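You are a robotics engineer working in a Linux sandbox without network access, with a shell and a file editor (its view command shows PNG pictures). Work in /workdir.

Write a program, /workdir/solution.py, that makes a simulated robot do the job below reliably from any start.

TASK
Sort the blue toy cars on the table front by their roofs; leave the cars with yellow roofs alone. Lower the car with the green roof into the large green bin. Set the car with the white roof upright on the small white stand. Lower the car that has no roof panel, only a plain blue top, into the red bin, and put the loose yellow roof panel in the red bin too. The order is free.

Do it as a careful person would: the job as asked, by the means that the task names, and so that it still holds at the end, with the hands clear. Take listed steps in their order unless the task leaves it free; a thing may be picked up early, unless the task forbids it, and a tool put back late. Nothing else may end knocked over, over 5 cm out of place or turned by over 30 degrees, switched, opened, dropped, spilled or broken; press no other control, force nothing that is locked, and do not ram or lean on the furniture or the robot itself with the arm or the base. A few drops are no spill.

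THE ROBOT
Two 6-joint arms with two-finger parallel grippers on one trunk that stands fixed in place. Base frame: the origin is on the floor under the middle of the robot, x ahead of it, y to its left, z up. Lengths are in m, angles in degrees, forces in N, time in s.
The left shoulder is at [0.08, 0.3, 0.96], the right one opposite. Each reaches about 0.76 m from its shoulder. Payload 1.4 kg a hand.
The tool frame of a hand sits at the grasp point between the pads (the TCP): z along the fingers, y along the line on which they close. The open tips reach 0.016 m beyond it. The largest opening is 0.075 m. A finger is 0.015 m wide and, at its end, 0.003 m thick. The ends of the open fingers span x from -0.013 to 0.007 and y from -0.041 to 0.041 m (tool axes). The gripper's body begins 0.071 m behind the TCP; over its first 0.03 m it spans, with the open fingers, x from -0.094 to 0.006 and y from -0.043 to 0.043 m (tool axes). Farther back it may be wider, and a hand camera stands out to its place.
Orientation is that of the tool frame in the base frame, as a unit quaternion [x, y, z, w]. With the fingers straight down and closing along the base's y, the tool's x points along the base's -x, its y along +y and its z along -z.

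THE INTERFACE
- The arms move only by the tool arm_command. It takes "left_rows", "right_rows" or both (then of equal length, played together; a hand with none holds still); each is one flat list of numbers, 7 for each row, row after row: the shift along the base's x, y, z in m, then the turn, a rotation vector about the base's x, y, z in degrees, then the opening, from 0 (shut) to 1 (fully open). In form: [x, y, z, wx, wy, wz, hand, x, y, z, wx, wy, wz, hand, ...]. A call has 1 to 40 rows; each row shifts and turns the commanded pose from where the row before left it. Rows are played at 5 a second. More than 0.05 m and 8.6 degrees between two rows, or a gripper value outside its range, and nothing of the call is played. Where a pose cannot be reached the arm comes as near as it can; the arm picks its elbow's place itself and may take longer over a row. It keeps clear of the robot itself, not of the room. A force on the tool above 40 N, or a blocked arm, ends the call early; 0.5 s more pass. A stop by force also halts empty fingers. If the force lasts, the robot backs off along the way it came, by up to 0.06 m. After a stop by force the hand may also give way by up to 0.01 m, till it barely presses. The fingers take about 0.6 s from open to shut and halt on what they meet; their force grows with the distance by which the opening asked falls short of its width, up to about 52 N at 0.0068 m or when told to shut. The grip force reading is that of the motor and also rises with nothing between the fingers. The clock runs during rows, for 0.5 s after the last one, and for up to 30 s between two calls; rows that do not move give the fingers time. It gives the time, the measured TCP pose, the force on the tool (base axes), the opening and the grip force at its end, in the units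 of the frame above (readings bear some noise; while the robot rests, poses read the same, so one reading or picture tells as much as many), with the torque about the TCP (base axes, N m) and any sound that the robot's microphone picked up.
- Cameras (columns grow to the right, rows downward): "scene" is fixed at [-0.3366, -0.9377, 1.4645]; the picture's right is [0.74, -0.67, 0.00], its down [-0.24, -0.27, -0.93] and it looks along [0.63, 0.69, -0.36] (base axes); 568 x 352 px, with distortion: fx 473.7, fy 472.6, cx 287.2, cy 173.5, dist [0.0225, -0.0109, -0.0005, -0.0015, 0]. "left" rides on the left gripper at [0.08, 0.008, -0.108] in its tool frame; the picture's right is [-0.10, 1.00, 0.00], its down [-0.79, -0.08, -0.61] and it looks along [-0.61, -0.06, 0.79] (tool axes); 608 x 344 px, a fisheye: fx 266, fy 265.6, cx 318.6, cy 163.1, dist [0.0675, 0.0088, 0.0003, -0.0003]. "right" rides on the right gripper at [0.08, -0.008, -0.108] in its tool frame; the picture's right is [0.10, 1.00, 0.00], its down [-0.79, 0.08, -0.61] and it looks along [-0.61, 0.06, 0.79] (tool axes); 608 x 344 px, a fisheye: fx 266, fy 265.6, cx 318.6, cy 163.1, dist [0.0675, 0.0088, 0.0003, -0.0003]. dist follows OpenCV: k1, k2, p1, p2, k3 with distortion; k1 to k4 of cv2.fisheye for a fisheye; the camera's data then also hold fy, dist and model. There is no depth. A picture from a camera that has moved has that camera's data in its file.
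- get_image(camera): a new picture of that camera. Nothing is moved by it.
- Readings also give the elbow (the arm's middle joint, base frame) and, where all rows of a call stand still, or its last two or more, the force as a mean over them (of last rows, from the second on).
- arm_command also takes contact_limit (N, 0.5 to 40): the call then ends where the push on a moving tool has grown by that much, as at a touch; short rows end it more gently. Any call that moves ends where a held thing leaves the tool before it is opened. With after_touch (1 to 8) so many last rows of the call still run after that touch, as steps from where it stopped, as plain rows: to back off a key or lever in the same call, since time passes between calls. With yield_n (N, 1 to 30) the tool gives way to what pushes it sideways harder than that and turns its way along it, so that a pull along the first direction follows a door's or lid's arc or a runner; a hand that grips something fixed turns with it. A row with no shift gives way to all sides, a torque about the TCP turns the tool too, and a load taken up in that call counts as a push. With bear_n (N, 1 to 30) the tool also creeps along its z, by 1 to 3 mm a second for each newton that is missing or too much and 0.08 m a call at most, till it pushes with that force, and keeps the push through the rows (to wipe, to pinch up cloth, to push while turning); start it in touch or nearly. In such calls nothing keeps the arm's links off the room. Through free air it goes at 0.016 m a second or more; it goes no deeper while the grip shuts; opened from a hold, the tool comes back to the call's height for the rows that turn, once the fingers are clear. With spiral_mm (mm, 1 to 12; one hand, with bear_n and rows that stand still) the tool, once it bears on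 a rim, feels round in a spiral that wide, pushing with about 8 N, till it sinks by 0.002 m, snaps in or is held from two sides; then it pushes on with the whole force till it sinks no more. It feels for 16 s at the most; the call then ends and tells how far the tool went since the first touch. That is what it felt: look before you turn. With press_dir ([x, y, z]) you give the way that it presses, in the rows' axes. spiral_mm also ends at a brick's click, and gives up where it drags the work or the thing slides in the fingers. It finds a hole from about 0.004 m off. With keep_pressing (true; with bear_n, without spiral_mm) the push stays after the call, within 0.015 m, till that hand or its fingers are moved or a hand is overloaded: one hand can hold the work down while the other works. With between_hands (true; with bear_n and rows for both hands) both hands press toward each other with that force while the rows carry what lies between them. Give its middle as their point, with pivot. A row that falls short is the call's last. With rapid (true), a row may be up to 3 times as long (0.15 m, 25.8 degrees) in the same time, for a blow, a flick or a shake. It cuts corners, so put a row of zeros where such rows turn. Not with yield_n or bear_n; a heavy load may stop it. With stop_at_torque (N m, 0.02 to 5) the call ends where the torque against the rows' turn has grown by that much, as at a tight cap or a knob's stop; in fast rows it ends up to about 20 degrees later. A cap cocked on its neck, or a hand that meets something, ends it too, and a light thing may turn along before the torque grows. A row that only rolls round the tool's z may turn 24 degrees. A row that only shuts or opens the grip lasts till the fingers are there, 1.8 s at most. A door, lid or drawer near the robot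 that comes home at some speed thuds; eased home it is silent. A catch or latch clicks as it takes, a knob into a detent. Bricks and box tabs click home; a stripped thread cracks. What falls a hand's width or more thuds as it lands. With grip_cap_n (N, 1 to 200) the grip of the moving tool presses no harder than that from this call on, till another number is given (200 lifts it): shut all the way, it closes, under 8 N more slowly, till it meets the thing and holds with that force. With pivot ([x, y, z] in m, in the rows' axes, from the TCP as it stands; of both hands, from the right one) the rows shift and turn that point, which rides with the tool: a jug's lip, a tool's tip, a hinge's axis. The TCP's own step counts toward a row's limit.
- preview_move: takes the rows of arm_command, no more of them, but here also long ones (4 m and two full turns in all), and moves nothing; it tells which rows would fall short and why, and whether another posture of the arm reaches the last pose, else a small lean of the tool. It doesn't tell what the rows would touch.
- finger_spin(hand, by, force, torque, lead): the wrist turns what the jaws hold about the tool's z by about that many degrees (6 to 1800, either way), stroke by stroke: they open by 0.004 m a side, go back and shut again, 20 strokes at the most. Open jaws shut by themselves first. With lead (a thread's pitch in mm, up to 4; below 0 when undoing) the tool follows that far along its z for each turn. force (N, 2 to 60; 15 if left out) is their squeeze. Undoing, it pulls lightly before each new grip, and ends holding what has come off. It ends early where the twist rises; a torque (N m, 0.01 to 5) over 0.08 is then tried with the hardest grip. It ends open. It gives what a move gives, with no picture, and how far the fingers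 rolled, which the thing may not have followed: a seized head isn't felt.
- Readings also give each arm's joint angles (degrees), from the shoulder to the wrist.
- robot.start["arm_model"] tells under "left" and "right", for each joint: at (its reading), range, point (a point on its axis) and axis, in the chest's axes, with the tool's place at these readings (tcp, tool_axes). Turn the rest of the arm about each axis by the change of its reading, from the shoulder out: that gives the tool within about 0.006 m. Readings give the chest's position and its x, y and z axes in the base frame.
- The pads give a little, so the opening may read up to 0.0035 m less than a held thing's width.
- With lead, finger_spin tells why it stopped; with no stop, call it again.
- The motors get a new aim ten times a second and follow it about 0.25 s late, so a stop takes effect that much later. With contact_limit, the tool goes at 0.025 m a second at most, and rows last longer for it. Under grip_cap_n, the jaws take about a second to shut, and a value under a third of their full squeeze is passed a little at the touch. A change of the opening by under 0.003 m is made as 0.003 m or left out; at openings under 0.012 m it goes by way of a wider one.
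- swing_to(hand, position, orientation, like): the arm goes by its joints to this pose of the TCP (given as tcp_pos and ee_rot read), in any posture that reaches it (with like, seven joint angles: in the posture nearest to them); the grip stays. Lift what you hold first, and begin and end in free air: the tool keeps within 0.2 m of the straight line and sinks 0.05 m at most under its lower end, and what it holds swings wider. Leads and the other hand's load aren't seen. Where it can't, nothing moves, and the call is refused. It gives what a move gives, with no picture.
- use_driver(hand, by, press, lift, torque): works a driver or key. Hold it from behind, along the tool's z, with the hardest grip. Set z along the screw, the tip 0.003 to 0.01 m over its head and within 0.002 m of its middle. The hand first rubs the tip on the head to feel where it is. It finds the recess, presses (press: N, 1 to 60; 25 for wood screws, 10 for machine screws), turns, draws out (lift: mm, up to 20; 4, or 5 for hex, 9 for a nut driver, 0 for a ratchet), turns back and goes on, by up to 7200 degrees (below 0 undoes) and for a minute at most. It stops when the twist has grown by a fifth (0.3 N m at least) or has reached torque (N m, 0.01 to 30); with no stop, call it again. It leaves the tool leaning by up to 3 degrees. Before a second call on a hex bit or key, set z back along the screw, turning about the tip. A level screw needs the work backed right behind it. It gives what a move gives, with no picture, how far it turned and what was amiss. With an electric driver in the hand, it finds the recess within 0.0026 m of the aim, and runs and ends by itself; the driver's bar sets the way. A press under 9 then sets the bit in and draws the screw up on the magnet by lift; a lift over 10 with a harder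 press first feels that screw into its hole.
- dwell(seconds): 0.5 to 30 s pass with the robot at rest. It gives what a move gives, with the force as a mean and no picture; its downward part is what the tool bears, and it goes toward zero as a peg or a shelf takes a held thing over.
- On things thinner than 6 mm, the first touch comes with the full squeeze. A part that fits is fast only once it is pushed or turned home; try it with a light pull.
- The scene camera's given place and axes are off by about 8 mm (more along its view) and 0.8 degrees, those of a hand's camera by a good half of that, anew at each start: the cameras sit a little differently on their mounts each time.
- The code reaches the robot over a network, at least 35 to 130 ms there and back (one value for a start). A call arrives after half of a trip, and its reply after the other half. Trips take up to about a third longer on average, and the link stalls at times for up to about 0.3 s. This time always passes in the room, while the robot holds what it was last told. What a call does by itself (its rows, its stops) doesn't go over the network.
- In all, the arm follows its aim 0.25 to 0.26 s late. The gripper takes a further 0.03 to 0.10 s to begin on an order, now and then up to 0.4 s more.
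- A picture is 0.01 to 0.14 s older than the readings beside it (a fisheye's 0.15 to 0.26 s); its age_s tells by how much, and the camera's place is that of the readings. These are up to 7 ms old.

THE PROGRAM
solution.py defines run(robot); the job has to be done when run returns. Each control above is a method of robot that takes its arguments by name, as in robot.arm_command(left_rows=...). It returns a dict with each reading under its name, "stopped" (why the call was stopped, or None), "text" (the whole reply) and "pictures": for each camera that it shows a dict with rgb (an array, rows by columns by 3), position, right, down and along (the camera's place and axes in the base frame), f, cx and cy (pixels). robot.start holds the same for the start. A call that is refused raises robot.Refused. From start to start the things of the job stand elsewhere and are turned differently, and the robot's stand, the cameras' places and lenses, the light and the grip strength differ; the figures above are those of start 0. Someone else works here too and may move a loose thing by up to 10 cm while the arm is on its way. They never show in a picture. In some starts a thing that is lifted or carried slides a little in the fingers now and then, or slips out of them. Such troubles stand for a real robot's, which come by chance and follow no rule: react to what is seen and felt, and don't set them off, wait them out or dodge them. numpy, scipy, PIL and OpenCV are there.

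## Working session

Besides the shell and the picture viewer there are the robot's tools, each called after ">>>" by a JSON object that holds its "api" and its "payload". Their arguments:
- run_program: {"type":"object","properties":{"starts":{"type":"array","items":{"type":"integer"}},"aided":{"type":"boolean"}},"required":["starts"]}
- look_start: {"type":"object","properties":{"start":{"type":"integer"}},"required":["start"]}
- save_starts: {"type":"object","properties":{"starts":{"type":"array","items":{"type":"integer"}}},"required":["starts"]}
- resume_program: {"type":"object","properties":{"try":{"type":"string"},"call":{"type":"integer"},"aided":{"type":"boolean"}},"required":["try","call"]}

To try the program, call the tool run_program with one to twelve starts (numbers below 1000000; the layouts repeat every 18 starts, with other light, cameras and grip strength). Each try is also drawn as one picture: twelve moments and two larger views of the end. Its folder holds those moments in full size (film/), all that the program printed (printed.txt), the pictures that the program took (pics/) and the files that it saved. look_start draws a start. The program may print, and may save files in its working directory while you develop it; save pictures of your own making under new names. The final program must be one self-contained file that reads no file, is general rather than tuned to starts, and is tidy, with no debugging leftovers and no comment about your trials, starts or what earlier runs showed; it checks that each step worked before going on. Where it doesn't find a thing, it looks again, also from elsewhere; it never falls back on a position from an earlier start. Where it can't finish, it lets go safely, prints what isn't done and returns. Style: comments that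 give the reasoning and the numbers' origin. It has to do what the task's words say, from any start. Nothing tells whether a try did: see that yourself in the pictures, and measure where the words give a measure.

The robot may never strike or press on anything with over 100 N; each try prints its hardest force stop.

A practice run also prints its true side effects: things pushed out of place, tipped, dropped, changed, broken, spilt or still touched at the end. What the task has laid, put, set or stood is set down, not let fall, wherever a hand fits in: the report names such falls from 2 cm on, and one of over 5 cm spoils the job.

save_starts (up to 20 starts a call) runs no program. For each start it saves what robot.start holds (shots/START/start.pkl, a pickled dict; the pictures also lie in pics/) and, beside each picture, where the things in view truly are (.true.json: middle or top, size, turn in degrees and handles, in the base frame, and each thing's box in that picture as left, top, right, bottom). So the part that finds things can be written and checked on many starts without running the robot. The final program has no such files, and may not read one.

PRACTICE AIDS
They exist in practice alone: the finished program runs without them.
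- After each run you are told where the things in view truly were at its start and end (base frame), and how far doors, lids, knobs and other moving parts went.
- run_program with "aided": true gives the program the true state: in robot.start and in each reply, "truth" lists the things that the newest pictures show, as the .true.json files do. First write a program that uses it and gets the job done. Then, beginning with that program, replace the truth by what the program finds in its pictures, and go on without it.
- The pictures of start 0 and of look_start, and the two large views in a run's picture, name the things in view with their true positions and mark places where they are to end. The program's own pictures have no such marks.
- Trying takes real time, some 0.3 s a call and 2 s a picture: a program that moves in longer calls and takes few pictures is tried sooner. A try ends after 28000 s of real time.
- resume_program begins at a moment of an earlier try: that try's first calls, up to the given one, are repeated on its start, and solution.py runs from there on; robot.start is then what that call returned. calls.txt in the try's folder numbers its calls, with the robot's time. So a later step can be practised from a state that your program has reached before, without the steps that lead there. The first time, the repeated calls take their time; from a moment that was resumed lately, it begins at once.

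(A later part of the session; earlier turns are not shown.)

View /workdir/v/a.png

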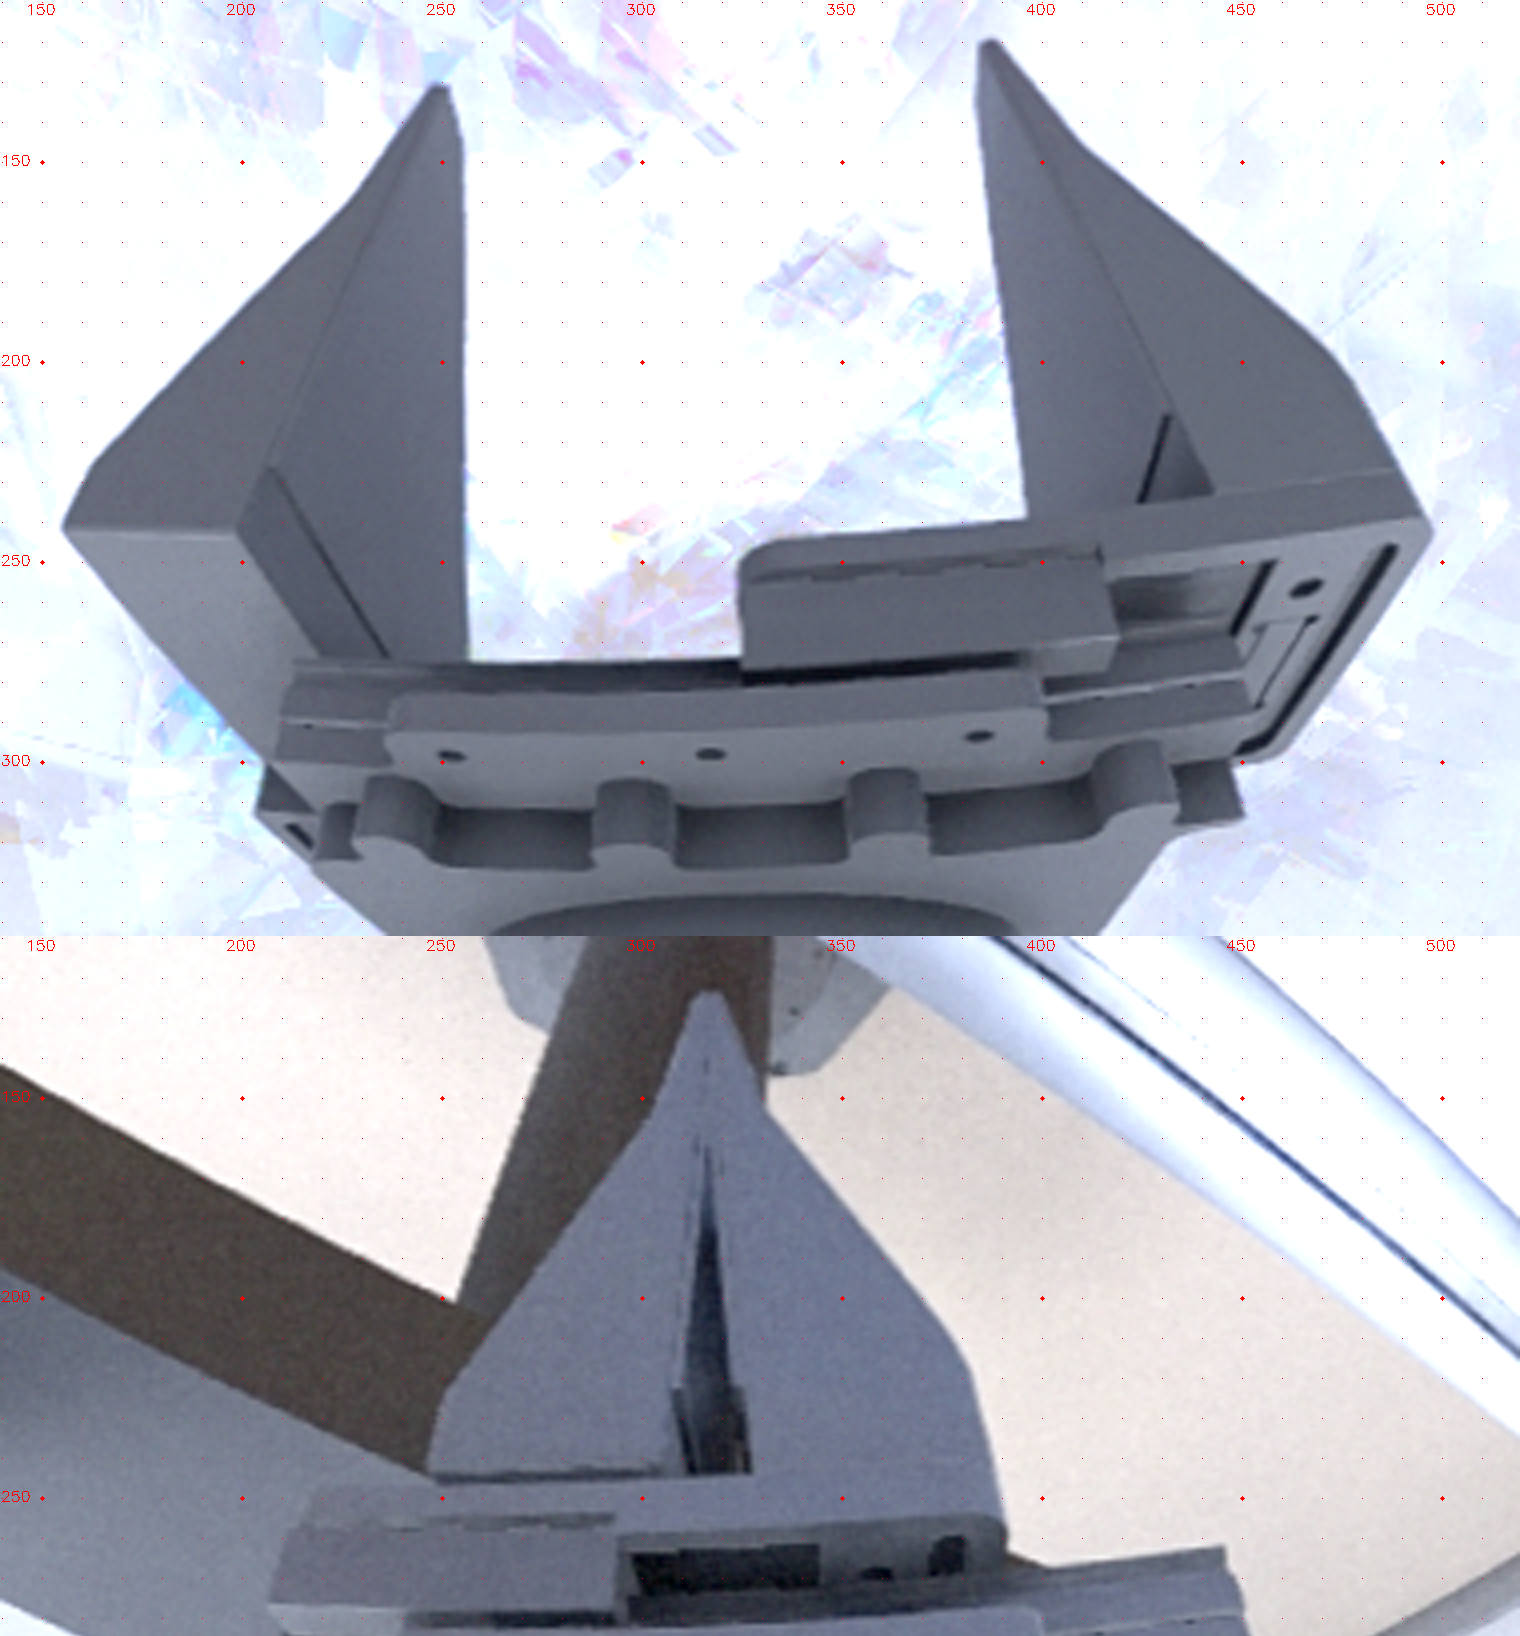

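```bash
cd /workdir; ls; ls dev runs; cat dev/kin.py dev/cam.py
```

```text
dev
pics
runs
shots
solution.py
start0
truthlist.py
v
dev:
cam.py
carve.npy
carve.py
e1.py
e2.py
e3.py
e4.py
err.py
exlib.py
exlib2.py
fiterr.py
gov.py
kin.py
logm.py
model3.py
mont.py
ov.py
rect.py
sfm.pkl
sfm.py
t1.py
t2.py

runs:
003_start1
004_start3
005_start3
006_start3
007_start3
import numpy as np
from scipy.spatial.transform import Rotation as Rot

def rot(v):
    return Rot.from_rotvec(v).as_matrix()

def tool(yaw, tilt, roll=0.0):
    "fingers down, leaning by tilt toward heading yaw, then rolled about own z"
    D = np.diag([-1.0, 1.0, -1.0])
    return Rot.from_euler('ZY', [yaw, -tilt], degrees=True).as_matrix() @ D @ Rot.from_euler('z', roll, degrees=True).as_matrix()

class Kin:
    def __init__(s, m, chest):
        idx=[0,1,3,4,5,6]
        s.at=np.radians(np.array(m['at'])[idx]); s.rng=np.radians(np.array(m['range'])[idx])
        s.pt=np.array(m['point'])[idx]+chest; s.ax=np.array(m['axis'])[idx]; s.ax/=np.linalg.norm(s.ax,axis=1)[:,None]
        s.tcp=np.array(m['tcp'])+chest; s.R=Rot.from_matrix(np.array(m['tool_axes']).T).as_matrix()
    def fk(s,q):
        R=np.eye(3); t=np.zeros(3); P=[];A=[]
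        for i in range(6):
            p=R@s.pt[i]+t; a=R@s.ax[i]; P.append(p); A.append(a)
            Q=rot(a*(q[i]-s.at[i])); R=Q@R; t=Q@(t-p)+p
        return R@s.tcp+t, R@s.R, np.array(P), np.array(A)
    def ik(s,p,R,q0=None,it=60):
        q=s.at.copy() if q0 is None else np.array(q0)
        for _ in range(it):
            x,Rx,P,A=s.fk(q)
            e=np.r_[p-x,0.2*Rot.from_matrix(R@Rx.T).as_rotvec()]
            if np.linalg.norm(e)<1e-5: break
            J=np.vstack([np.cross(A,x-P).T,0.2*A.T])
            dq=np.linalg.solve(J.T@J+1e-4*np.eye(6),J.T@e)
            dq*=min(1,0.3/np.abs(dq).max())
            q=np.clip(q+dq,s.rng[:,0],s.rng[:,1])
        return q,np.linalg.norm(e[:3]),np.degrees(np.linalg.norm(e[3:])/0.2)
import numpy as np, cv2
from scipy.spatial.transform import Rotation as Rot
class Cam:
    def __init__(s,p):
        s.p=np.array(p['position'],float); s.R=Rot.from_matrix(np.array([p['right'],p['down'],p['along']],float).T).as_matrix()
        s.f=np.array([p['f'],p['fy']]); s.c=np.array([p['cx'],p['cy']]); s.d=np.array(p['dist']); s.fish=p['model']=='fisheye'; s.rgb=p.get('rgb')
    def moved(s,v):
        import copy; c=copy.copy(s); c.R=Rot.from_rotvec(v[:3]).as_matrix()@s.R; c.p=s.p+v[3:6]; return c
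    def proj(s,X):
        Y=(np.asarray(X,float)-s.p)@s.R
        if s.fish:
            r=np.hypot(Y[...,0],Y[...,1])+1e-12; t=np.arctan2(r,Y[...,2]); k=s.d
            td=t*(1+k[0]*t**2+k[1]*t**4+k[2]*t**6+k[3]*t**8)
            return Y[...,:2]*(td/r)[...,None]*s.f+s.c
        return cv2.projectPoints(Y.reshape(-1,3),np.zeros(3),np.zeros(3),s.K(),s.d)[0].reshape(Y.shape[:-1]+(2,))
    def K(s): return np.array([[s.f[0],0,s.c[0]],[0,s.f[1],s.c[1]],[0,0,1]])
    def ray(s,uv):
        uv=np.asarray(uv,float)
        if s.fish:
            m=(uv-s.c)/s.f; td=np.linalg.norm(m,axis=-1)+1e-12; t=td.copy(); k=s.d
            for _ in range(8): t=td/(1+k[0]*t**2+k[1]*t**4+k[2]*t**6+k[3]*t**8)
            Y=np.concatenate([m*(np.sin(t)/td)[...,None],np.cos(t)[...,None]],-1)
        else:
            m=cv2.undistortPoints(uv.reshape(-1,1,2),s.K(),s.d).reshape(uv.shape); Y=np.concatenate([m,np.ones(m.shape[:-1]+(1,))],-1); Y/=np.linalg.norm(Y,axis=-1,keepdims=True)
        return Y@s.R.T
    def plane(s,uv,z):
        d=s.ray(uv); return s.p+d*((z-s.p[2])/d[...,2])[...,None]
```

```bash
cd /workdir; cat dev/exlib.py dev/exlib2.py dev/model3.py; cat truthlist.py; python truthlist.py 0 1 14
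```

```text
import pickle, time
np.set_printoptions(precision=4,suppress=True,linewidth=160)
class Ex:
    def __init__(s,robot):
        s.r=robot; s.last=robot.start; s.log=[]
        s.cmd={h:s.pose(h) for h in ('left','right')}
        s.g={h:1.0 for h in ('left','right')}
    def pose(s,h):
        return np.array(s.last[h+'_tcp_pos']),Rot.from_quat(s.last[h+'_ee_rot']).as_matrix()
    def go(s,g=None,step=0.035,ang=7,opt={},**T):
        n=1
        for h,(p,R) in T.items():
            p0,R0=s.cmd[h]
            n=max(n,int(np.ceil(np.linalg.norm(p-p0)/step)),int(np.ceil(np.degrees(Rot.from_matrix(R@R0.T).magnitude())/ang)))
        a={}
        for h,(p,R) in T.items():
            if g is not None: s.g[h]=g
            p0,R0=s.cmd[h]
            row=list((p-p0)/n)+list(Rot.from_matrix(R@R0.T).as_rotvec(degrees=True)/n)+[s.g[h]]
            a[h+'_rows']=[float(v) for v in row*n+[0,0,0,0,0,0,s.g[h]]]
            s.cmd[h]=(np.array(p,float),R)
        s.last=s.r.arm_command(**a,**opt)
        for h in T:
            p,R=s.pose(h)
            print(h,'t',s.last['time'],'p',p,'err',(p-s.cmd[h][0])*1000,Rot.from_matrix(R@s.cmd[h][1].T).as_rotvec(degrees=True),'F',s.last[h+'_wrist_force'],'w',s.last[h+'_gripper_width'],s.last['stopped'],list(s.last.get('pictures',{})))
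        return s.last
    def pic(s,cam,tag=''):
        r=s.r.get_image(camera=cam)
        s.log.append(dict(cam=cam,tag=tag,pic=r['pictures'][cam],truth=r.get('truth'),read={k:v for k,v in s.last.items() if k not in('pictures','truth','arm_model')}))
        return r
    def save(s):
        pickle.dump(s.log,open('log.pkl','wb'))
OFF={'right':[0.5,-1.2,1.6,-1.6,1.6,-0.1],'left':[-0.3,1.8,-2.8,4.1,1.4,3.2]}
class Ex2(Ex):
    def __init__(s,robot):
        super().__init__(robot)
        st=pickle.loads(bytes.fromhex(MODEL))
        s.K={h:Kin(st[h],np.array([0,0,0.96])) for h in s.cmd}
    def q(s,h): return np.radians(np.array(s.last[h+'_joint angles'])[[0,1,3,4,5,6]])
    def true(s,h): return s.K[h].fk(s.q(h)+np.radians(OFF[h]))[:2]
    def to(s,h,p,R,fix=0,**k):
        K=s.K[h]; q,ep,er=K.ik(np.array(p,float),R,s.q(h))
        if ep>1e-3: print('UNREACH',ep,er)
        p1,R1=K.fk(q-np.radians(OFF[h]))[:2]
        s.go(**{h:(p1,R1)},**k)
        for _ in range(fix):
            pm,Rm=s.pose(h)
            if np.linalg.norm(pm-p1)<0.001: break
            s.go(**{h:(s.cmd[h][0]+p1-pm,R1@Rm.T@s.cmd[h][1])})
        print('   true',s.true(h)[0],'want',np.array(p),'grip',s.last[h+'_gripper_force'])
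    def car(s,h,near,tag=''):
        T=s.pic(h,tag)['truth']; c=min([t for t in T if t['name']=='toy car'],key=lambda t:np.linalg.norm(np.array(t['centre'])-near))
        print('   CAR',tag,c['centre'],c['yaw'],c['tilt'],c['foot_top_z']); return c
MODEL='800495ad060000000000007d94288c046c656674947d94288c026174945d9428473fd51eb851eb851f4740137ae147ae147b470000000000000000474055d9999999999a474055d147ae147ae147405698f5c28f5c2947bfcd70a3d70a3d71658c0572616e6765945d94285d942847c062800000000000474065a00000000000655d942847c05600000000000047405d800000000000655d9428470000000000000000470000000000000000655d9428474000000000000000474065e00000000000655d942847c056000000000000474056000000000000655d9428474000000000000000474066400000000000655d942847c05d80000000000047405d80000000000065658c05706f696e74945d94285d9428473faeb851eb851eb8473fd333333333333347bfa4f0d844d013a9655d9428473fb47ae147ae147b473fd3318fc504816f470000000000000000655d9428473fb47ae147ae147b473fd3318fc504816f470000000000000000655d9428473fba36e2eb1c432d473fd32e48e8a71de7473fd0d4fdf3b645a2655d9428473fd65fd8adab9f56473fd31758e219652c473fd40d1b71758e22655d9428473fd8f0d844d013a9473fd3141205bc01a3473fceab367a0f9097655d9428473fd66e978d4fdf3b473fd31c432ca57a78473fca1cac083126e965658c0461786973945d94285d942847000000000000000047000000000000000047bff0000000000000655d9428473f77c1bda5119ce0473ff0000000000000470000000000000000655d9428470000000000000000470000000000000000470000000000000000655d9428473f77c1bda5119ce0473ff0000000000000470000000000000000655d9428473f77c1bda5119ce0473ff0000000000000470000000000000000655d9428473ff000000000000047bf77c1bda5119ce0473f80624dd2f1a9fc655d942847bf8096bb98c7e28247bf7bda5119ce075f473fefff2e48e8a71e65658c06736c69646573945d942889898989898989658c03746370945d9428473fd3afb7e90ff972473fd3318fc504816f473fb295e9e1b089a0658c09746f6f6c5f61786573945d94285d942847bfefff2e48e8a71e473f83dd97f62b6ae847bf80624dd2f1a9fc655d9428473f83dd97f62b6ae8473fefff2e48e8a71e473f7c432ca57a786c655d9428473f8096bb98c7e282473f7bda5119ce075f47bfefff2e48e8a71e6565758c057269676874947d942868035d942847c0421d70a3d70a3d473ff7333333333333470000000000000000474056b28f5c28f5c3474055e5c28f5c28f64740567147ae147ae147c041f333333333336568055d94285d942847c062800000000000474065a00000000000655d942847c05600000000000047405d800000000000655d9428470000000000000000470000000000000000655d9428474000000000000000474065e00000000000655d942847c0560000000000004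74056000000000000655d9428474000000000000000474066400000000000655d942847c05d80000000000047405d8000000000006565680e5d94285d9428473faeb851eb851eb847bfd333333333333347bfa4f0d844d013a9655d9428473fb37b4a2339c0ec47bfd3f487fcb923a3470000000000000000655d9428473fb37b4a2339c0ec47bfd3f487fcb923a3470000000000000000655d9428473fb4dd2f1a9fbe7747bfd4346dc5d63886473fd0e3bcd35a8588655d9428473fd1fa43fe5c91d147bfdd8e219652bd3c473fd41d7dbf487fcc655d9428473fd4068db8bac71147bfdf0f27bb2fec57473fcec56d5cfaacda655d9428473fd1ff2e48e8a71e47bfdd8fc504816f00473fca3d70a3d70a3d656568175d94285d9428470000000000000000470000000000000000473ff0000000000000655d9428473fe2e978d4fdf3b6473fe9d07c84b5dcc6470000000000000000655d9428470000000000000000470000000000000000470000000000000000655d9428473fe2e978d4fdf3b6473fe9d07c84b5dcc6470000000000000000655d9428473fe2e978d4fdf3b6473fe9d07c84b5dcc6470000000000000000655d942847bfe9d07c84b5dcc6473fe2e978d4fdf3b647bf67c1bda5119ce0655d9428473f73404ea4a8c155473f589374bc6a7efa47bff0000000000000656568205d9428898989898989896568225d9428473fce703afb7e910047bfdd89374bc6a7f0473fb2e48e8a71de6a6568245d94285d942847bff0000000000000473f77c1bda5119ce047bf73404ea4a8c155655d9428473f77c1bda5119ce0473ff0000000000000473f589374bc6a7efa655d9428473f73404ea4a8c155473f589374bc6a7efa47bff0000000000000656575752e'
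import json,glob,sys
for s in map(int,sys.argv[1:]):
    seen={}
    for c in ['scene','left','right']:
        try: d=json.load(open(f'shots/{s}/pics/000_{c}.true.json'))
        except: continue
        for t in d['things']:
            if 'wheel' in t['name']: continue
            k=(t['name'],tuple(t.get('centre',t.get('top'))))
            seen.setdefault(k,[t,[]])[1].append(c[0] if 'box' in t else '')
    print('start',s)
    for k in sorted(seen,key=lambda k:k[1][1]):
        t,c=seen[k]
        print('  ',k[0].ljust(15),k[1],t.get('size'),t.get('yaw'),t.get('tilt'),t.get('foot_top_z'),''.join(c))
start 0
   toy car         (0.475, -0.42, 0.885) [0.084, 0.164, 0.054] -90.0 0 [0.857, 0.912] slr
   car roof        (0.492, -0.42, 0.911) [0.057, 0.045, 0.007] -90.0 0 [0.908, 0.915] sr
   good parts bin  (0.505, -0.25, 0.912) [0.15, 0.235, 0.125] -90.0 0 [0.85, 0.975] slr
   toy car         (0.475, -0.095, 0.885) [0.084, 0.164, 0.054] -90.0 0 [0.857, 0.912] slr
   car stand       (0.687, 0.042, 0.888) [0.09, 0.12] -35.0 None None sr
   car roof        (0.492, 0.057, 0.853) [0.057, 0.045, 0.007] -91.0 0 [0.85, 0.857] slr
   toy car         (0.508, 0.109, 0.885) [0.084, 0.164, 0.054] -114.0 0 [0.857, 0.912] slr
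   reject bin      (0.487, 0.335, 0.912) [0.15, 0.235, 0.125] -81.0 0 [0.85, 0.975] slr
   car roof        (0.532, 0.611, 0.933) [0.057, 0.045, 0.007] -90.0 9 [0.926, 0.94] l
   toy car         (0.519, 0.612, 0.904) [0.084, 0.164, 0.054] -90.0 9 [0.864, 0.944] sl
start 1
   toy car         (0.575, -0.42, 0.885) [0.084, 0.164, 0.054] -90.0 0 [0.857, 0.912] sr
   car roof        (0.592, -0.42, 0.911) [0.057, 0.045, 0.007] -90.0 0 [0.908, 0.915] sr
   good parts bin  (0.604, -0.255, 0.912) [0.15, 0.235, 0.125] 90.0 0 [0.85, 0.975] slr
   toy car         (0.575, -0.095, 0.885) [0.084, 0.164, 0.054] -90.0 0 [0.857, 0.912] slr
   bonnet screw    (0.542, -0.095, 0.893) [0.009, 0.009, 0.01] -90.0 0 [0.888, 0.898] l
   car stand       (0.787, 0.042, 0.888) [0.09, 0.12] -35.0 None None slr
   car roof        (0.588, 0.06, 0.853) [0.057, 0.045, 0.007] -90.0 0 [0.85, 0.857] sr
   bonnet screw    (0.548, 0.089, 0.899) [0.009, 0.009, 0.01] -24.0 4 [0.893, 0.904] l
   toy car         (0.561, 0.118, 0.888) [0.084, 0.164, 0.054] -24.0 4 [0.855, 0.92] slr
   roof screw      (0.572, 0.142, 0.914) [0.009, 0.009, 0.01] -24.0 4 [0.908, 0.919] r
   reject bin      (0.682, 0.392, 0.912) [0.15, 0.235, 0.125] 44.0 0 [0.85, 0.975] slr
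start 14
   toy car         (0.525, -0.37, 0.885) [0.084, 0.164, 0.054] -90.0 0 [0.857, 0.912] sr
   car roof        (0.542, -0.37, 0.911) [0.057, 0.045, 0.007] -90.0 0 [0.908, 0.915] s
   good parts bin  (0.555, -0.2, 0.912) [0.15, 0.235, 0.125] -90.0 0 [0.85, 0.975] slr
   toy car         (0.525, -0.045, 0.885) [0.084, 0.164, 0.054] -90.0 0 [0.857, 0.912] lr
   car stand       (0.737, 0.092, 0.888) [0.09, 0.12] -35.0 None None slr
   car roof        (0.538, 0.11, 0.853) [0.057, 0.045, 0.007] -91.0 0 [0.85, 0.857] sr
   roof screw      (0.481, 0.127, 0.912) [0.009, 0.009, 0.01] 141.0 0 [0.907, 0.917] lr
   toy car         (0.496, 0.145, 0.885) [0.084, 0.164, 0.054] 141.0 0 [0.857, 0.912] slr
   reject bin      (0.518, 0.412, 0.912) [0.15, 0.235, 0.125] -7.0 0 [0.85, 0.975] slr
```

View /workdir/start0/pics/000_scene.png

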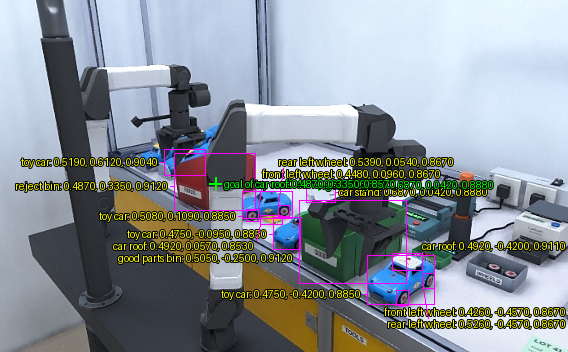

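```bash
cd /workdir; cat dev/logm.py dev/mont.py dev/sfm.py dev/fiterr.py; ls runs/007_start3 runs/007_start3/film; cat shots/3/pics/000_left.true.json | head -c 1500
```

```text
import sys,pickle,cv2,numpy as np
L=pickle.load(open(sys.argv[1],'rb')); cols=int(sys.argv[2]); sc=float(sys.argv[3]); ims=[]
for i in map(int,sys.argv[4:]):
    a=L[i]['pic']['rgb'][...,::-1]; c=np.zeros((352,608,3),np.uint8); c[:a.shape[0],:a.shape[1]]=a
    c=cv2.resize(c,None,fx=sc,fy=sc,interpolation=cv2.INTER_CUBIC if sc>1 else cv2.INTER_AREA); cv2.putText(c,'%d %s'%(i,L[i]['tag']),(5,18),0,0.55,(0,0,255),2); ims.append(c)
while len(ims)%cols: ims.append(ims[0]*0)
cv2.imwrite('v/a.png',np.vstack([np.hstack(ims[i:i+cols]) for i in range(0,len(ims),cols)]))
import sys,cv2,numpy as np
out=sys.argv[1]; cols=int(sys.argv[2]); sc=float(sys.argv[3]); fs=sys.argv[4:]
ims=[]
for f in fs:
    a=cv2.imread(f); c=np.zeros((352,608,3),np.uint8); a=a[:352,:608]; c[:a.shape[0],:a.shape[1]]=a
    c=cv2.resize(c,None,fx=sc,fy=sc,interpolation=cv2.INTER_CUBIC if sc>1 else cv2.INTER_AREA)
    cv2.putText(c,f.split('/')[-1][:-4],(5,18),0,0.55,(0,0,255),2); ims.append(c)
while len(ims)%cols: ims.append(ims[0]*0)
cv2.imwrite(out,np.vstack([np.hstack(ims[i:i+cols]) for i in range(0,len(ims),cols)]))
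import sys,pickle; sys.path.insert(0,'dev')
from cam import *
from scipy.optimize import least_squares
from scipy.sparse import lil_matrix
np.set_printoptions(precision=1,suppress=True,linewidth=170,floatmode='fixed')
L=pickle.load(open('runs/005_start3/log.pkl','rb'))+[l for l in pickle.load(open('runs/004_start3/log.pkl','rb')) if l['cam']!='scene']
cams=[Cam(l['pic']) for l in L]
fm={}
for h in ['left','right']:
    st=np.array([l['pic']['rgb'].max(2) for l in L[:49] if l['cam']==h])
    fm[h]=cv2.dilate((np.percentile(st,85,axis=0)<95).astype(np.uint8),np.ones((9,9)))==0
    cv2.imwrite(f'v/fm_{h}.png',np.percentile(st,85,axis=0).astype(np.uint8))
sift=cv2.SIFT_create(3000,contrastThreshold=0.015)
F=[]
for i,l in enumerate(L):
    rgb=l['pic']['rgb']; m=fm[l['cam']].copy()
    f=rgb.astype(int); m&=cv2.dilate(((f[...,1]>f[...,0]*1.4)&(f[...,1]>f[...,2]*1.25)&(f[...,1]<125)).astype(np.uint8),np.ones((7,7)))==0
    g=cv2.cvtColor(rgb,cv2.COLOR_RGB2GRAY)
    k,d=sift.detectAndCompute(g,m.astype(np.uint8))
    uv=np.array([x.pt for x in k])-0.25; d=np.sqrt(d/d.sum(1,keepdims=True))
    F.append((uv,d,cams[i].ray(uv)))
M=[]
for i in range(len(L)):
    for j in range(i):
        if np.linalg.norm(cams[i].p-cams[j].p)<0.02: continue
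        S=F[i][1]@F[j][1].T; a=S.argmax(1); b=S.argmax(0); s2=np.partition(S,-2,1)[:,-2]; s1=S.max(1)
        ok=(b[a]==np.arange(len(a)))&(np.sqrt(2-2*np.minimum(s1,1))<0.72*np.sqrt(2-2*s2))
        I=np.where(ok)[0]; J=a[I]
        t=cams[j].p-cams[i].p; t/=np.linalg.norm(t)
        ep=np.abs(np.cross(F[i][2][I],F[j][2][J])@t)
        g=ep<0.12
        if g.sum()>=6: M.append((i,j,F[i][0][I[g]],F[j][0][J[g]]))
print(len(M),sum(len(m[2]) for m in M))
# red dots
cars=[(0.475,-0.42,-90),(0.475,-0.095,-90),(0.4695,0.1615,-43.3)]
def carpts(c,zs):
    h=np.radians(c[2]-90); u=np.array([np.cos(h),np.sin(h),0]); v=np.array([-u[1],u[0],0]); o=np.array([c[0],c[1],0])
    P=[(-.024,0,zs[0]),(.033,0,zs[1])]+[(a,b,.867) for a in(.049,-.051) for b in (zs[2],-zs[2])]
    N=[[0,0,1],[0,0,1],v,-v,v,-v]
    return np.array([o+p[0]*u+p[1]*v+[0,0,p[2]] for p in P]),np.array(N)
def dots(rgb):
    f=cv2.GaussianBlur(rgb.astype(np.float32),(0,0),0.7); r=(f[...,0]-f[...,1])/(f[...,0]+f[...,1]+20)
    m=((r>0.17)&(f[...,2]>f[...,1]*0.9)).astype(np.uint8)
    n,lab,st,ce=cv2.connectedComponentsWithStats(m)
    return np.array([ce[k] for k in range(1,n) if 8<st[k,4]<400 and 0.45<st[k,2]/st[k,3]<2.2]).reshape(-1,2)
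D=[dots(l['pic']['rgb']) for l in L]
x=np.zeros((len(L),6)); zs=np.array([0.916,0.897,0.041])
R0=[[(F_ , ) for F_ in ()] for _ in L]
MR=[(i,j,cams[i].ray(a),cams[j].ray(b)) for i,j,a,b in M]
for it,(gate,sc) in enumerate([(17,0.02),(10,0.006),(5,0.003),(3,0.002),(3,0.002)]):
    G=[]
    P=np.vstack([carpts(c,zs)[0] for c in cars]); N=np.vstack([carpts(c,zs)[1] for c in cars])
    for i in range(len(L)):
        c=cams[i].moved(x[i]); uv=c.proj(P); v=c.p-P; dist=np.linalg.norm(v,axis=1); vis=(v*N).sum(1)/dist>0.45
        for k in np.where(vis&(dist<0.42))[0]:
            if len(D[i]):
                e=np.linalg.norm(D[i]-uv[k],axis=1); o=np.argsort(e)
                if e[o[0]]<gate and (len(e)<2 or e[o[1]]>1.5*e[o[0]]): G.append((i,k,cams[i].ray(D[i][o[0]])))
    Gi=np.array([g[0] for g in G]); Gk=np.array([g[1] for g in G]); Gr=np.array([g[2] for g in G])
    Mi=np.concatenate([[m[0]]*len(m[2]) for m in MR]); Mj=np.concatenate([[m[1]]*len(m[2]) for m in MR]); A=np.vstack([m[2] for m in MR]); B=np.vstack([m[3] for m in MR])
    p0=np.array([c.p for c in cams])
    def res(v):
        z=v[-3:]; X=v[:-3].reshape(-1,6); R=Rot.from_rotvec(X[:,:3]).as_matrix(); p=p0+X[:,3:]
        a=np.einsum('nij,nj->ni',R[Mi],A); b=np.einsum('nij,nj->ni',R[Mj],B); t=p[Mj]-p[Mi]
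        ta=np.cross(t,a); tb=np.cross(t,b)
        e=(ta*b).sum(1)/np.sqrt((ta**2).sum(1)+(tb**2).sum(1))
        P=np.vstack([carpts(c,z)[0] for c in cars]); d=P[Gk]-p[Gi]; d/=np.linalg.norm(d,axis=1)[:,None]
        g=(d-np.einsum('nij,nj->ni',R[Gi],Gr)).ravel()
        cau=lambda e,s:np.sign(e)*np.sqrt(np.log1p((e/s)**2))
        return np.r_[cau(e,sc)*0.7,cau(g,sc)*2,(X/[.06,.06,.06,.008,.008,.008]).ravel()*0.002/sc**0.5/0.045,(z-[0.916,0.897,0.041])/0.002]
    n=len(L)*6+3; S=lil_matrix((len(Mi)+3*len(Gi)+n,n),dtype=int)
    for k in range(6):
        S[np.arange(len(Mi)),Mi*6+k]=1; S[np.arange(len(Mi)),Mj*6+k]=1; S[len(Mi)+np.arange(3*len(Gi)),np.repeat(Gi,3)*6+k]=1
    S[len(Mi):len(Mi)+3*len(Gi),-3:]=1; S[len(Mi)+3*len(Gi)+np.arange(n),np.arange(n)]=1
    o=least_squares(res,np.r_[x.ravel(),zs],jac_sparsity=S,x_scale=np.r_[np.tile([.01]*3+[.003]*3,len(L)),[.001]*3],max_nfev=40)
    x=o.x[:-3].reshape(-1,6); zs=o.x[-3:]
    print(it,len(G),o.cost,np.median(np.abs(o.fun[:len(Mi)])),np.median(np.abs(o.fun[len(Mi):len(Mi)+3*len(Gi)])),zs*1000,flush=True)
pickle.dump((L,x),open('dev/sfm.pkl','wb'))
for i,l in enumerate(L):
    h=l['cam']; d=l['read']; Rt=Rot.from_quat(d[h+'_ee_rot']).as_matrix(); p=np.array(d[h+'_tcp_pos']); c=cams[i]
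    dt=c.p+x[i,3:]+Rot.from_rotvec(x[i,:3]).apply(p-c.p)-p
    print(i,h[0],(Gi==i).sum(),((Mi==i)|(Mj==i)).sum(),'rot tool',np.degrees(x[i,:3])@Rt,'base',np.degrees(x[i,:3]),'tcp base',dt*1000,'q',np.round(np.array(d[h+'_joint angles'])[[0,1,3,4,5,6]]).astype(int))
import sys,pickle; sys.path.insert(0,'dev')
from cam import *; from kin import *
from scipy.optimize import least_squares
np.set_printoptions(precision=1,suppress=True,linewidth=170,floatmode='fixed')
L,x=pickle.load(open('dev/sfm.pkl','rb'))
st=pickle.load(open('shots/3/start.pkl','rb'))
bad={25,29,30,31,32,43,44,47,48,38}
for h in ['right','left']:
  K=Kin(st['arm_model'][h],np.array([0,0,0.96]))
  I=[i for i,l in enumerate(L) if l['cam']==h and i not in bad]
  Q=[np.radians(np.array(L[i]['read'][h+'_joint angles'])[[0,1,3,4,5,6]]) for i in I]
  FK=[K.fk(q) for q in Q]
  def basis(k,mode):
    p,R,P,A=FK[k]; c=np.array(L[I[k]]['pic']['position'])
    J=np.vstack([A.T,np.cross(A,c-P).T])
    B=[]
    if 'j' in mode: B+=[J*0.04]
    if 'm' in mode: B+=[np.block([[R*0.006,np.zeros((3,3))],[np.zeros((3,3)),R*0.003]])]
    if 't' in mode: B+=[np.vstack([R,np.cross(R.T,c-p).T])*0.04]
    if 'b' in mode: B+=[np.vstack([np.eye(3),np.cross(np.eye(3),c-p).T])*0.04,np.vstack([np.zeros((3,3)),np.eye(3)*0.005])]
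    if 'g' in mode:
        ms=[(0.5*(P[1]+P[2]),1.0,2),(0.5*(P[2]+P[3]),1.0,3),(P[4],0.5,4),(p+R@[-0.044,0,-0.13],1.0,6)]
        tau=np.array([sum(np.cross(m[0]-P[j],[0,0,-9.8*m[1]])@A[j] for m in ms if m[2]>j) for j in range(6)])
        B+=[J*tau*0.003]
    return np.hstack(B)
  W=np.r_[[1/0.005]*3,[1/0.0015]*3]
  for mode in ['jm','jmg','tm','bm','btm','btmg','jbtmg']:
    A=np.vstack([basis(k,mode)*W[:,None] for k in range(len(I))]); y=np.concatenate([x[i]*W for i in I])
    th=np.linalg.solve(A.T@A+np.eye(A.shape[1]),A.T@y); r=(y-A@th).reshape(-1,6)/W
    print(h,mode,'rms deg',np.degrees(r[:,:3].std(0))*10/10,'mm',r[:,3:].std(0)*1000,'th',th)
    if mode=='jmg': print('    joint offs',np.degrees(th[:6]*0.04))
runs/007_start3:
calls.txt
film
film.png
log.pkl
pics
printed.txt
solution.py

runs/007_start3/film:
00_0s.png
01_6s.png
02_16s.png
03_16s.png
04_22s.png
05_33s.png
06_37s.png
07_50s.png
08_55s.png
09_61s.png
10_69s.png
11_71s.png
{"time_s": 0.0, "things": [{"name": "toy car", "centre": [0.475, -0.095, 0.885], "size": [0.084, 0.164, 0.054], "yaw": -90.0, "tilt": 0, "foot_top_z": [0.857, 0.912], "box": [55, 152, 131, 238]}, {"name": "good parts bin", "centre": [0.505, -0.25, 0.912], "size": [0.15, 0.235, 0.125], "yaw": -90.0, "tilt": 0, "foot_top_z": [0.85, 0.975], "handles": [[0.391, -0.25, 0.915]], "box": [-14, 150, 113, 299]}, {"name": "toy car", "centre": [0.475, -0.42, 0.885], "size": [0.084, 0.164, 0.054], "yaw": -90.0, "tilt": 0, "foot_top_z": [0.857, 0.912], "box": [-14, 163, -4, 175]}, {"name": "car stand", "top": [0.687, 0.042, 0.888], "size": [0.09, 0.12], "yaw": -35.0, "box": [151, 253, 192, 287]}, {"name": "toy car", "centre": [0.47, 0.161, 0.885], "size": [0.084, 0.164, 0.054], "yaw": -43.0, "tilt": 0, "foot_top_z": [0.857, 0.912], "box": [167,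 141, 282, 234]}, {"name": "reject bin", "centre": [0.512, 0.415, 0.912], "size": [0.15, 0.235, 0.125], "yaw": -150.0, "tilt": 0, "foot_top_z": [0.85, 0.975], "handles": [[0.455, 0.514, 0.915]], "box": [307, 124, 513, 274]}, {"name": "car roof", "centre": [0.488, 0.06, 0.853], "size": [0.057, 0.045, 0.007], "yaw": -90.0, "tilt": 0, "foot_top_z": [0.85, 0.857], "box": [153, 181, 185, 205]}, {"name": "front right wheel", "centre": [0.41, 0.151, 0.867], "moves": "turns", "axis": [0.73, -0.69, 0.0], "pivot": [0.41, 0.151, 0.867], "now": 0.3, "shut_open": [0.0, 360.0], "box": [194, 141, 220, 163]}, {"name": "rear right wheel", "centre": [0.478, 0.223, 0.8
```

```bash
cd /workdir; python - <<'E'
import pickle
L=pickle.load(open('runs/005_start3/log.pkl','rb'))
print([(i,l['cam'][0],l['tag']) for i,l in enumerate(L)])
L=pickle.load(open('runs/007_start3/log.pkl','rb'))
print([(i,l['cam'][0],l['tag']) for i,l in enumerate(L)])
E
python dev/logm.py runs/005_start3/log.pkl 2 1.3 0 1 10 30
```

```text
[(0, 'r', '[0.475, -0.42, 0.89]'), (1, 'r', '[0.475, -0.42, 0.89]'), (2, 'r', '[0.475, -0.42, 0.89]'), (3, 'r', '[0.475, -0.42, 0.89]'), (4, 'r', '[0.475, -0.42, 0.89]'), (5, 'r', '[0.475, -0.42, 0.89]'), (6, 'r', '[0.475, -0.42, 0.89]'), (7, 'r', '[0.475, -0.42, 0.89]'), (8, 'r', '[0.475, -0.42, 0.89]'), (9, 'r', '[0.475, -0.42, 0.89]'), (10, 'r', '[0.505, -0.25, 0.92]'), (11, 'r', '[0.505, -0.25, 0.92]'), (12, 'r', '[0.505, -0.25, 0.92]'), (13, 'r', '[0.505, -0.25, 0.92]'), (14, 'r', '[0.505, -0.25, 0.92]'), (15, 'r', '[0.505, -0.25, 0.92]'), (16, 'r', '[0.475, -0.095, 0.89]'), (17, 'r', '[0.475, -0.095, 0.89]'), (18, 'r', '[0.475, -0.095, 0.89]'), (19, 'r', '[0.475, -0.095, 0.89]'), (20, 'r', '[0.475, -0.095, 0.89]'), (21, 'r', '[0.687, 0.042, 0.89]'), (22, 'r', '[0.687, 0.042, 0.89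]'), (23, 'r', '[0.687, 0.042, 0.89]'), (24, 'r', '[0.687, 0.042, 0.89]'), (25, 'r', '[0.687, 0.042, 0.89]'), (26, 'l', '[0.687, 0.042, 0.89]'), (27, 'l', '[0.687, 0.042, 0.89]'), (28, 'l', '[0.687, 0.042, 0.89]'), (29, 'l', '[0.687, 0.042, 0.89]'), (30, 'l', '[0.687, 0.042, 0.89]'), (31, 'l', '[0.687, 0.042, 0.89]'), (32, 'l', '[0.687, 0.042, 0.89]'), (33, 'l', '[0.687, 0.042, 0.89]'), (34, 'l', '[0.47, 0.161, 0.89]'), (35, 'l', '[0.47, 0.161, 0.89]'), (36, 'l', '[0.47, 0.161, 0.89]'), (37, 'l', '[0.47, 0.161, 0.89]'), (38, 'l', '[0.47, 0.161, 0.89]'), (39, 'l', '[0.47, 0.161, 0.89]'), (40, 'l', '[0.47, 0.161, 0.89]'), (41, 'l', '[0.47, 0.161, 0.89]'), (42, 'l', '[0.47, 0.161, 0.89]'), (43, 'l', '[0.512, 0.415, 0.92]'), (44, 'l', '[0.512, 0.415, 0.92]'), (45, 'l', '[0.512, 0.415, 0.92]'), (46, 'l', '[0.512, 0.415, 0.92]'), (47, 'l', '[0.512, 0.415, 0.92]'), (48, 'l', '[0.512, 0.415, 0.92]'), (49, 'r', 'grip'), (50, 'r', 'grip'), (51, 'r', 'grip')]
[(0, 'r', 'lat25 open'), (1, 'r', 'shut'), (2, 'r', 'lifted'), (3, 'r', 'dwelt'), (4, 's', ''), (5, 'r', 'down'), (6, 'r', 'released'), (7, 'r', 'lat58 open'), (8, 'r', 'shut'), (9, 'r', 'lifted'), (10, 'r', 'dwelt'), (11, 's', ''), (12, 'r', 'down'), (13, 'r', 'released'), (14, 'l', 'side55 open'), (15, 'l', 'shut'), (16, 'l', 'lifted'), (17, 'l', 'dwelt'), (18, 's', ''), (19, 'l', 'down'), (20, 'l', 'released')]
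```

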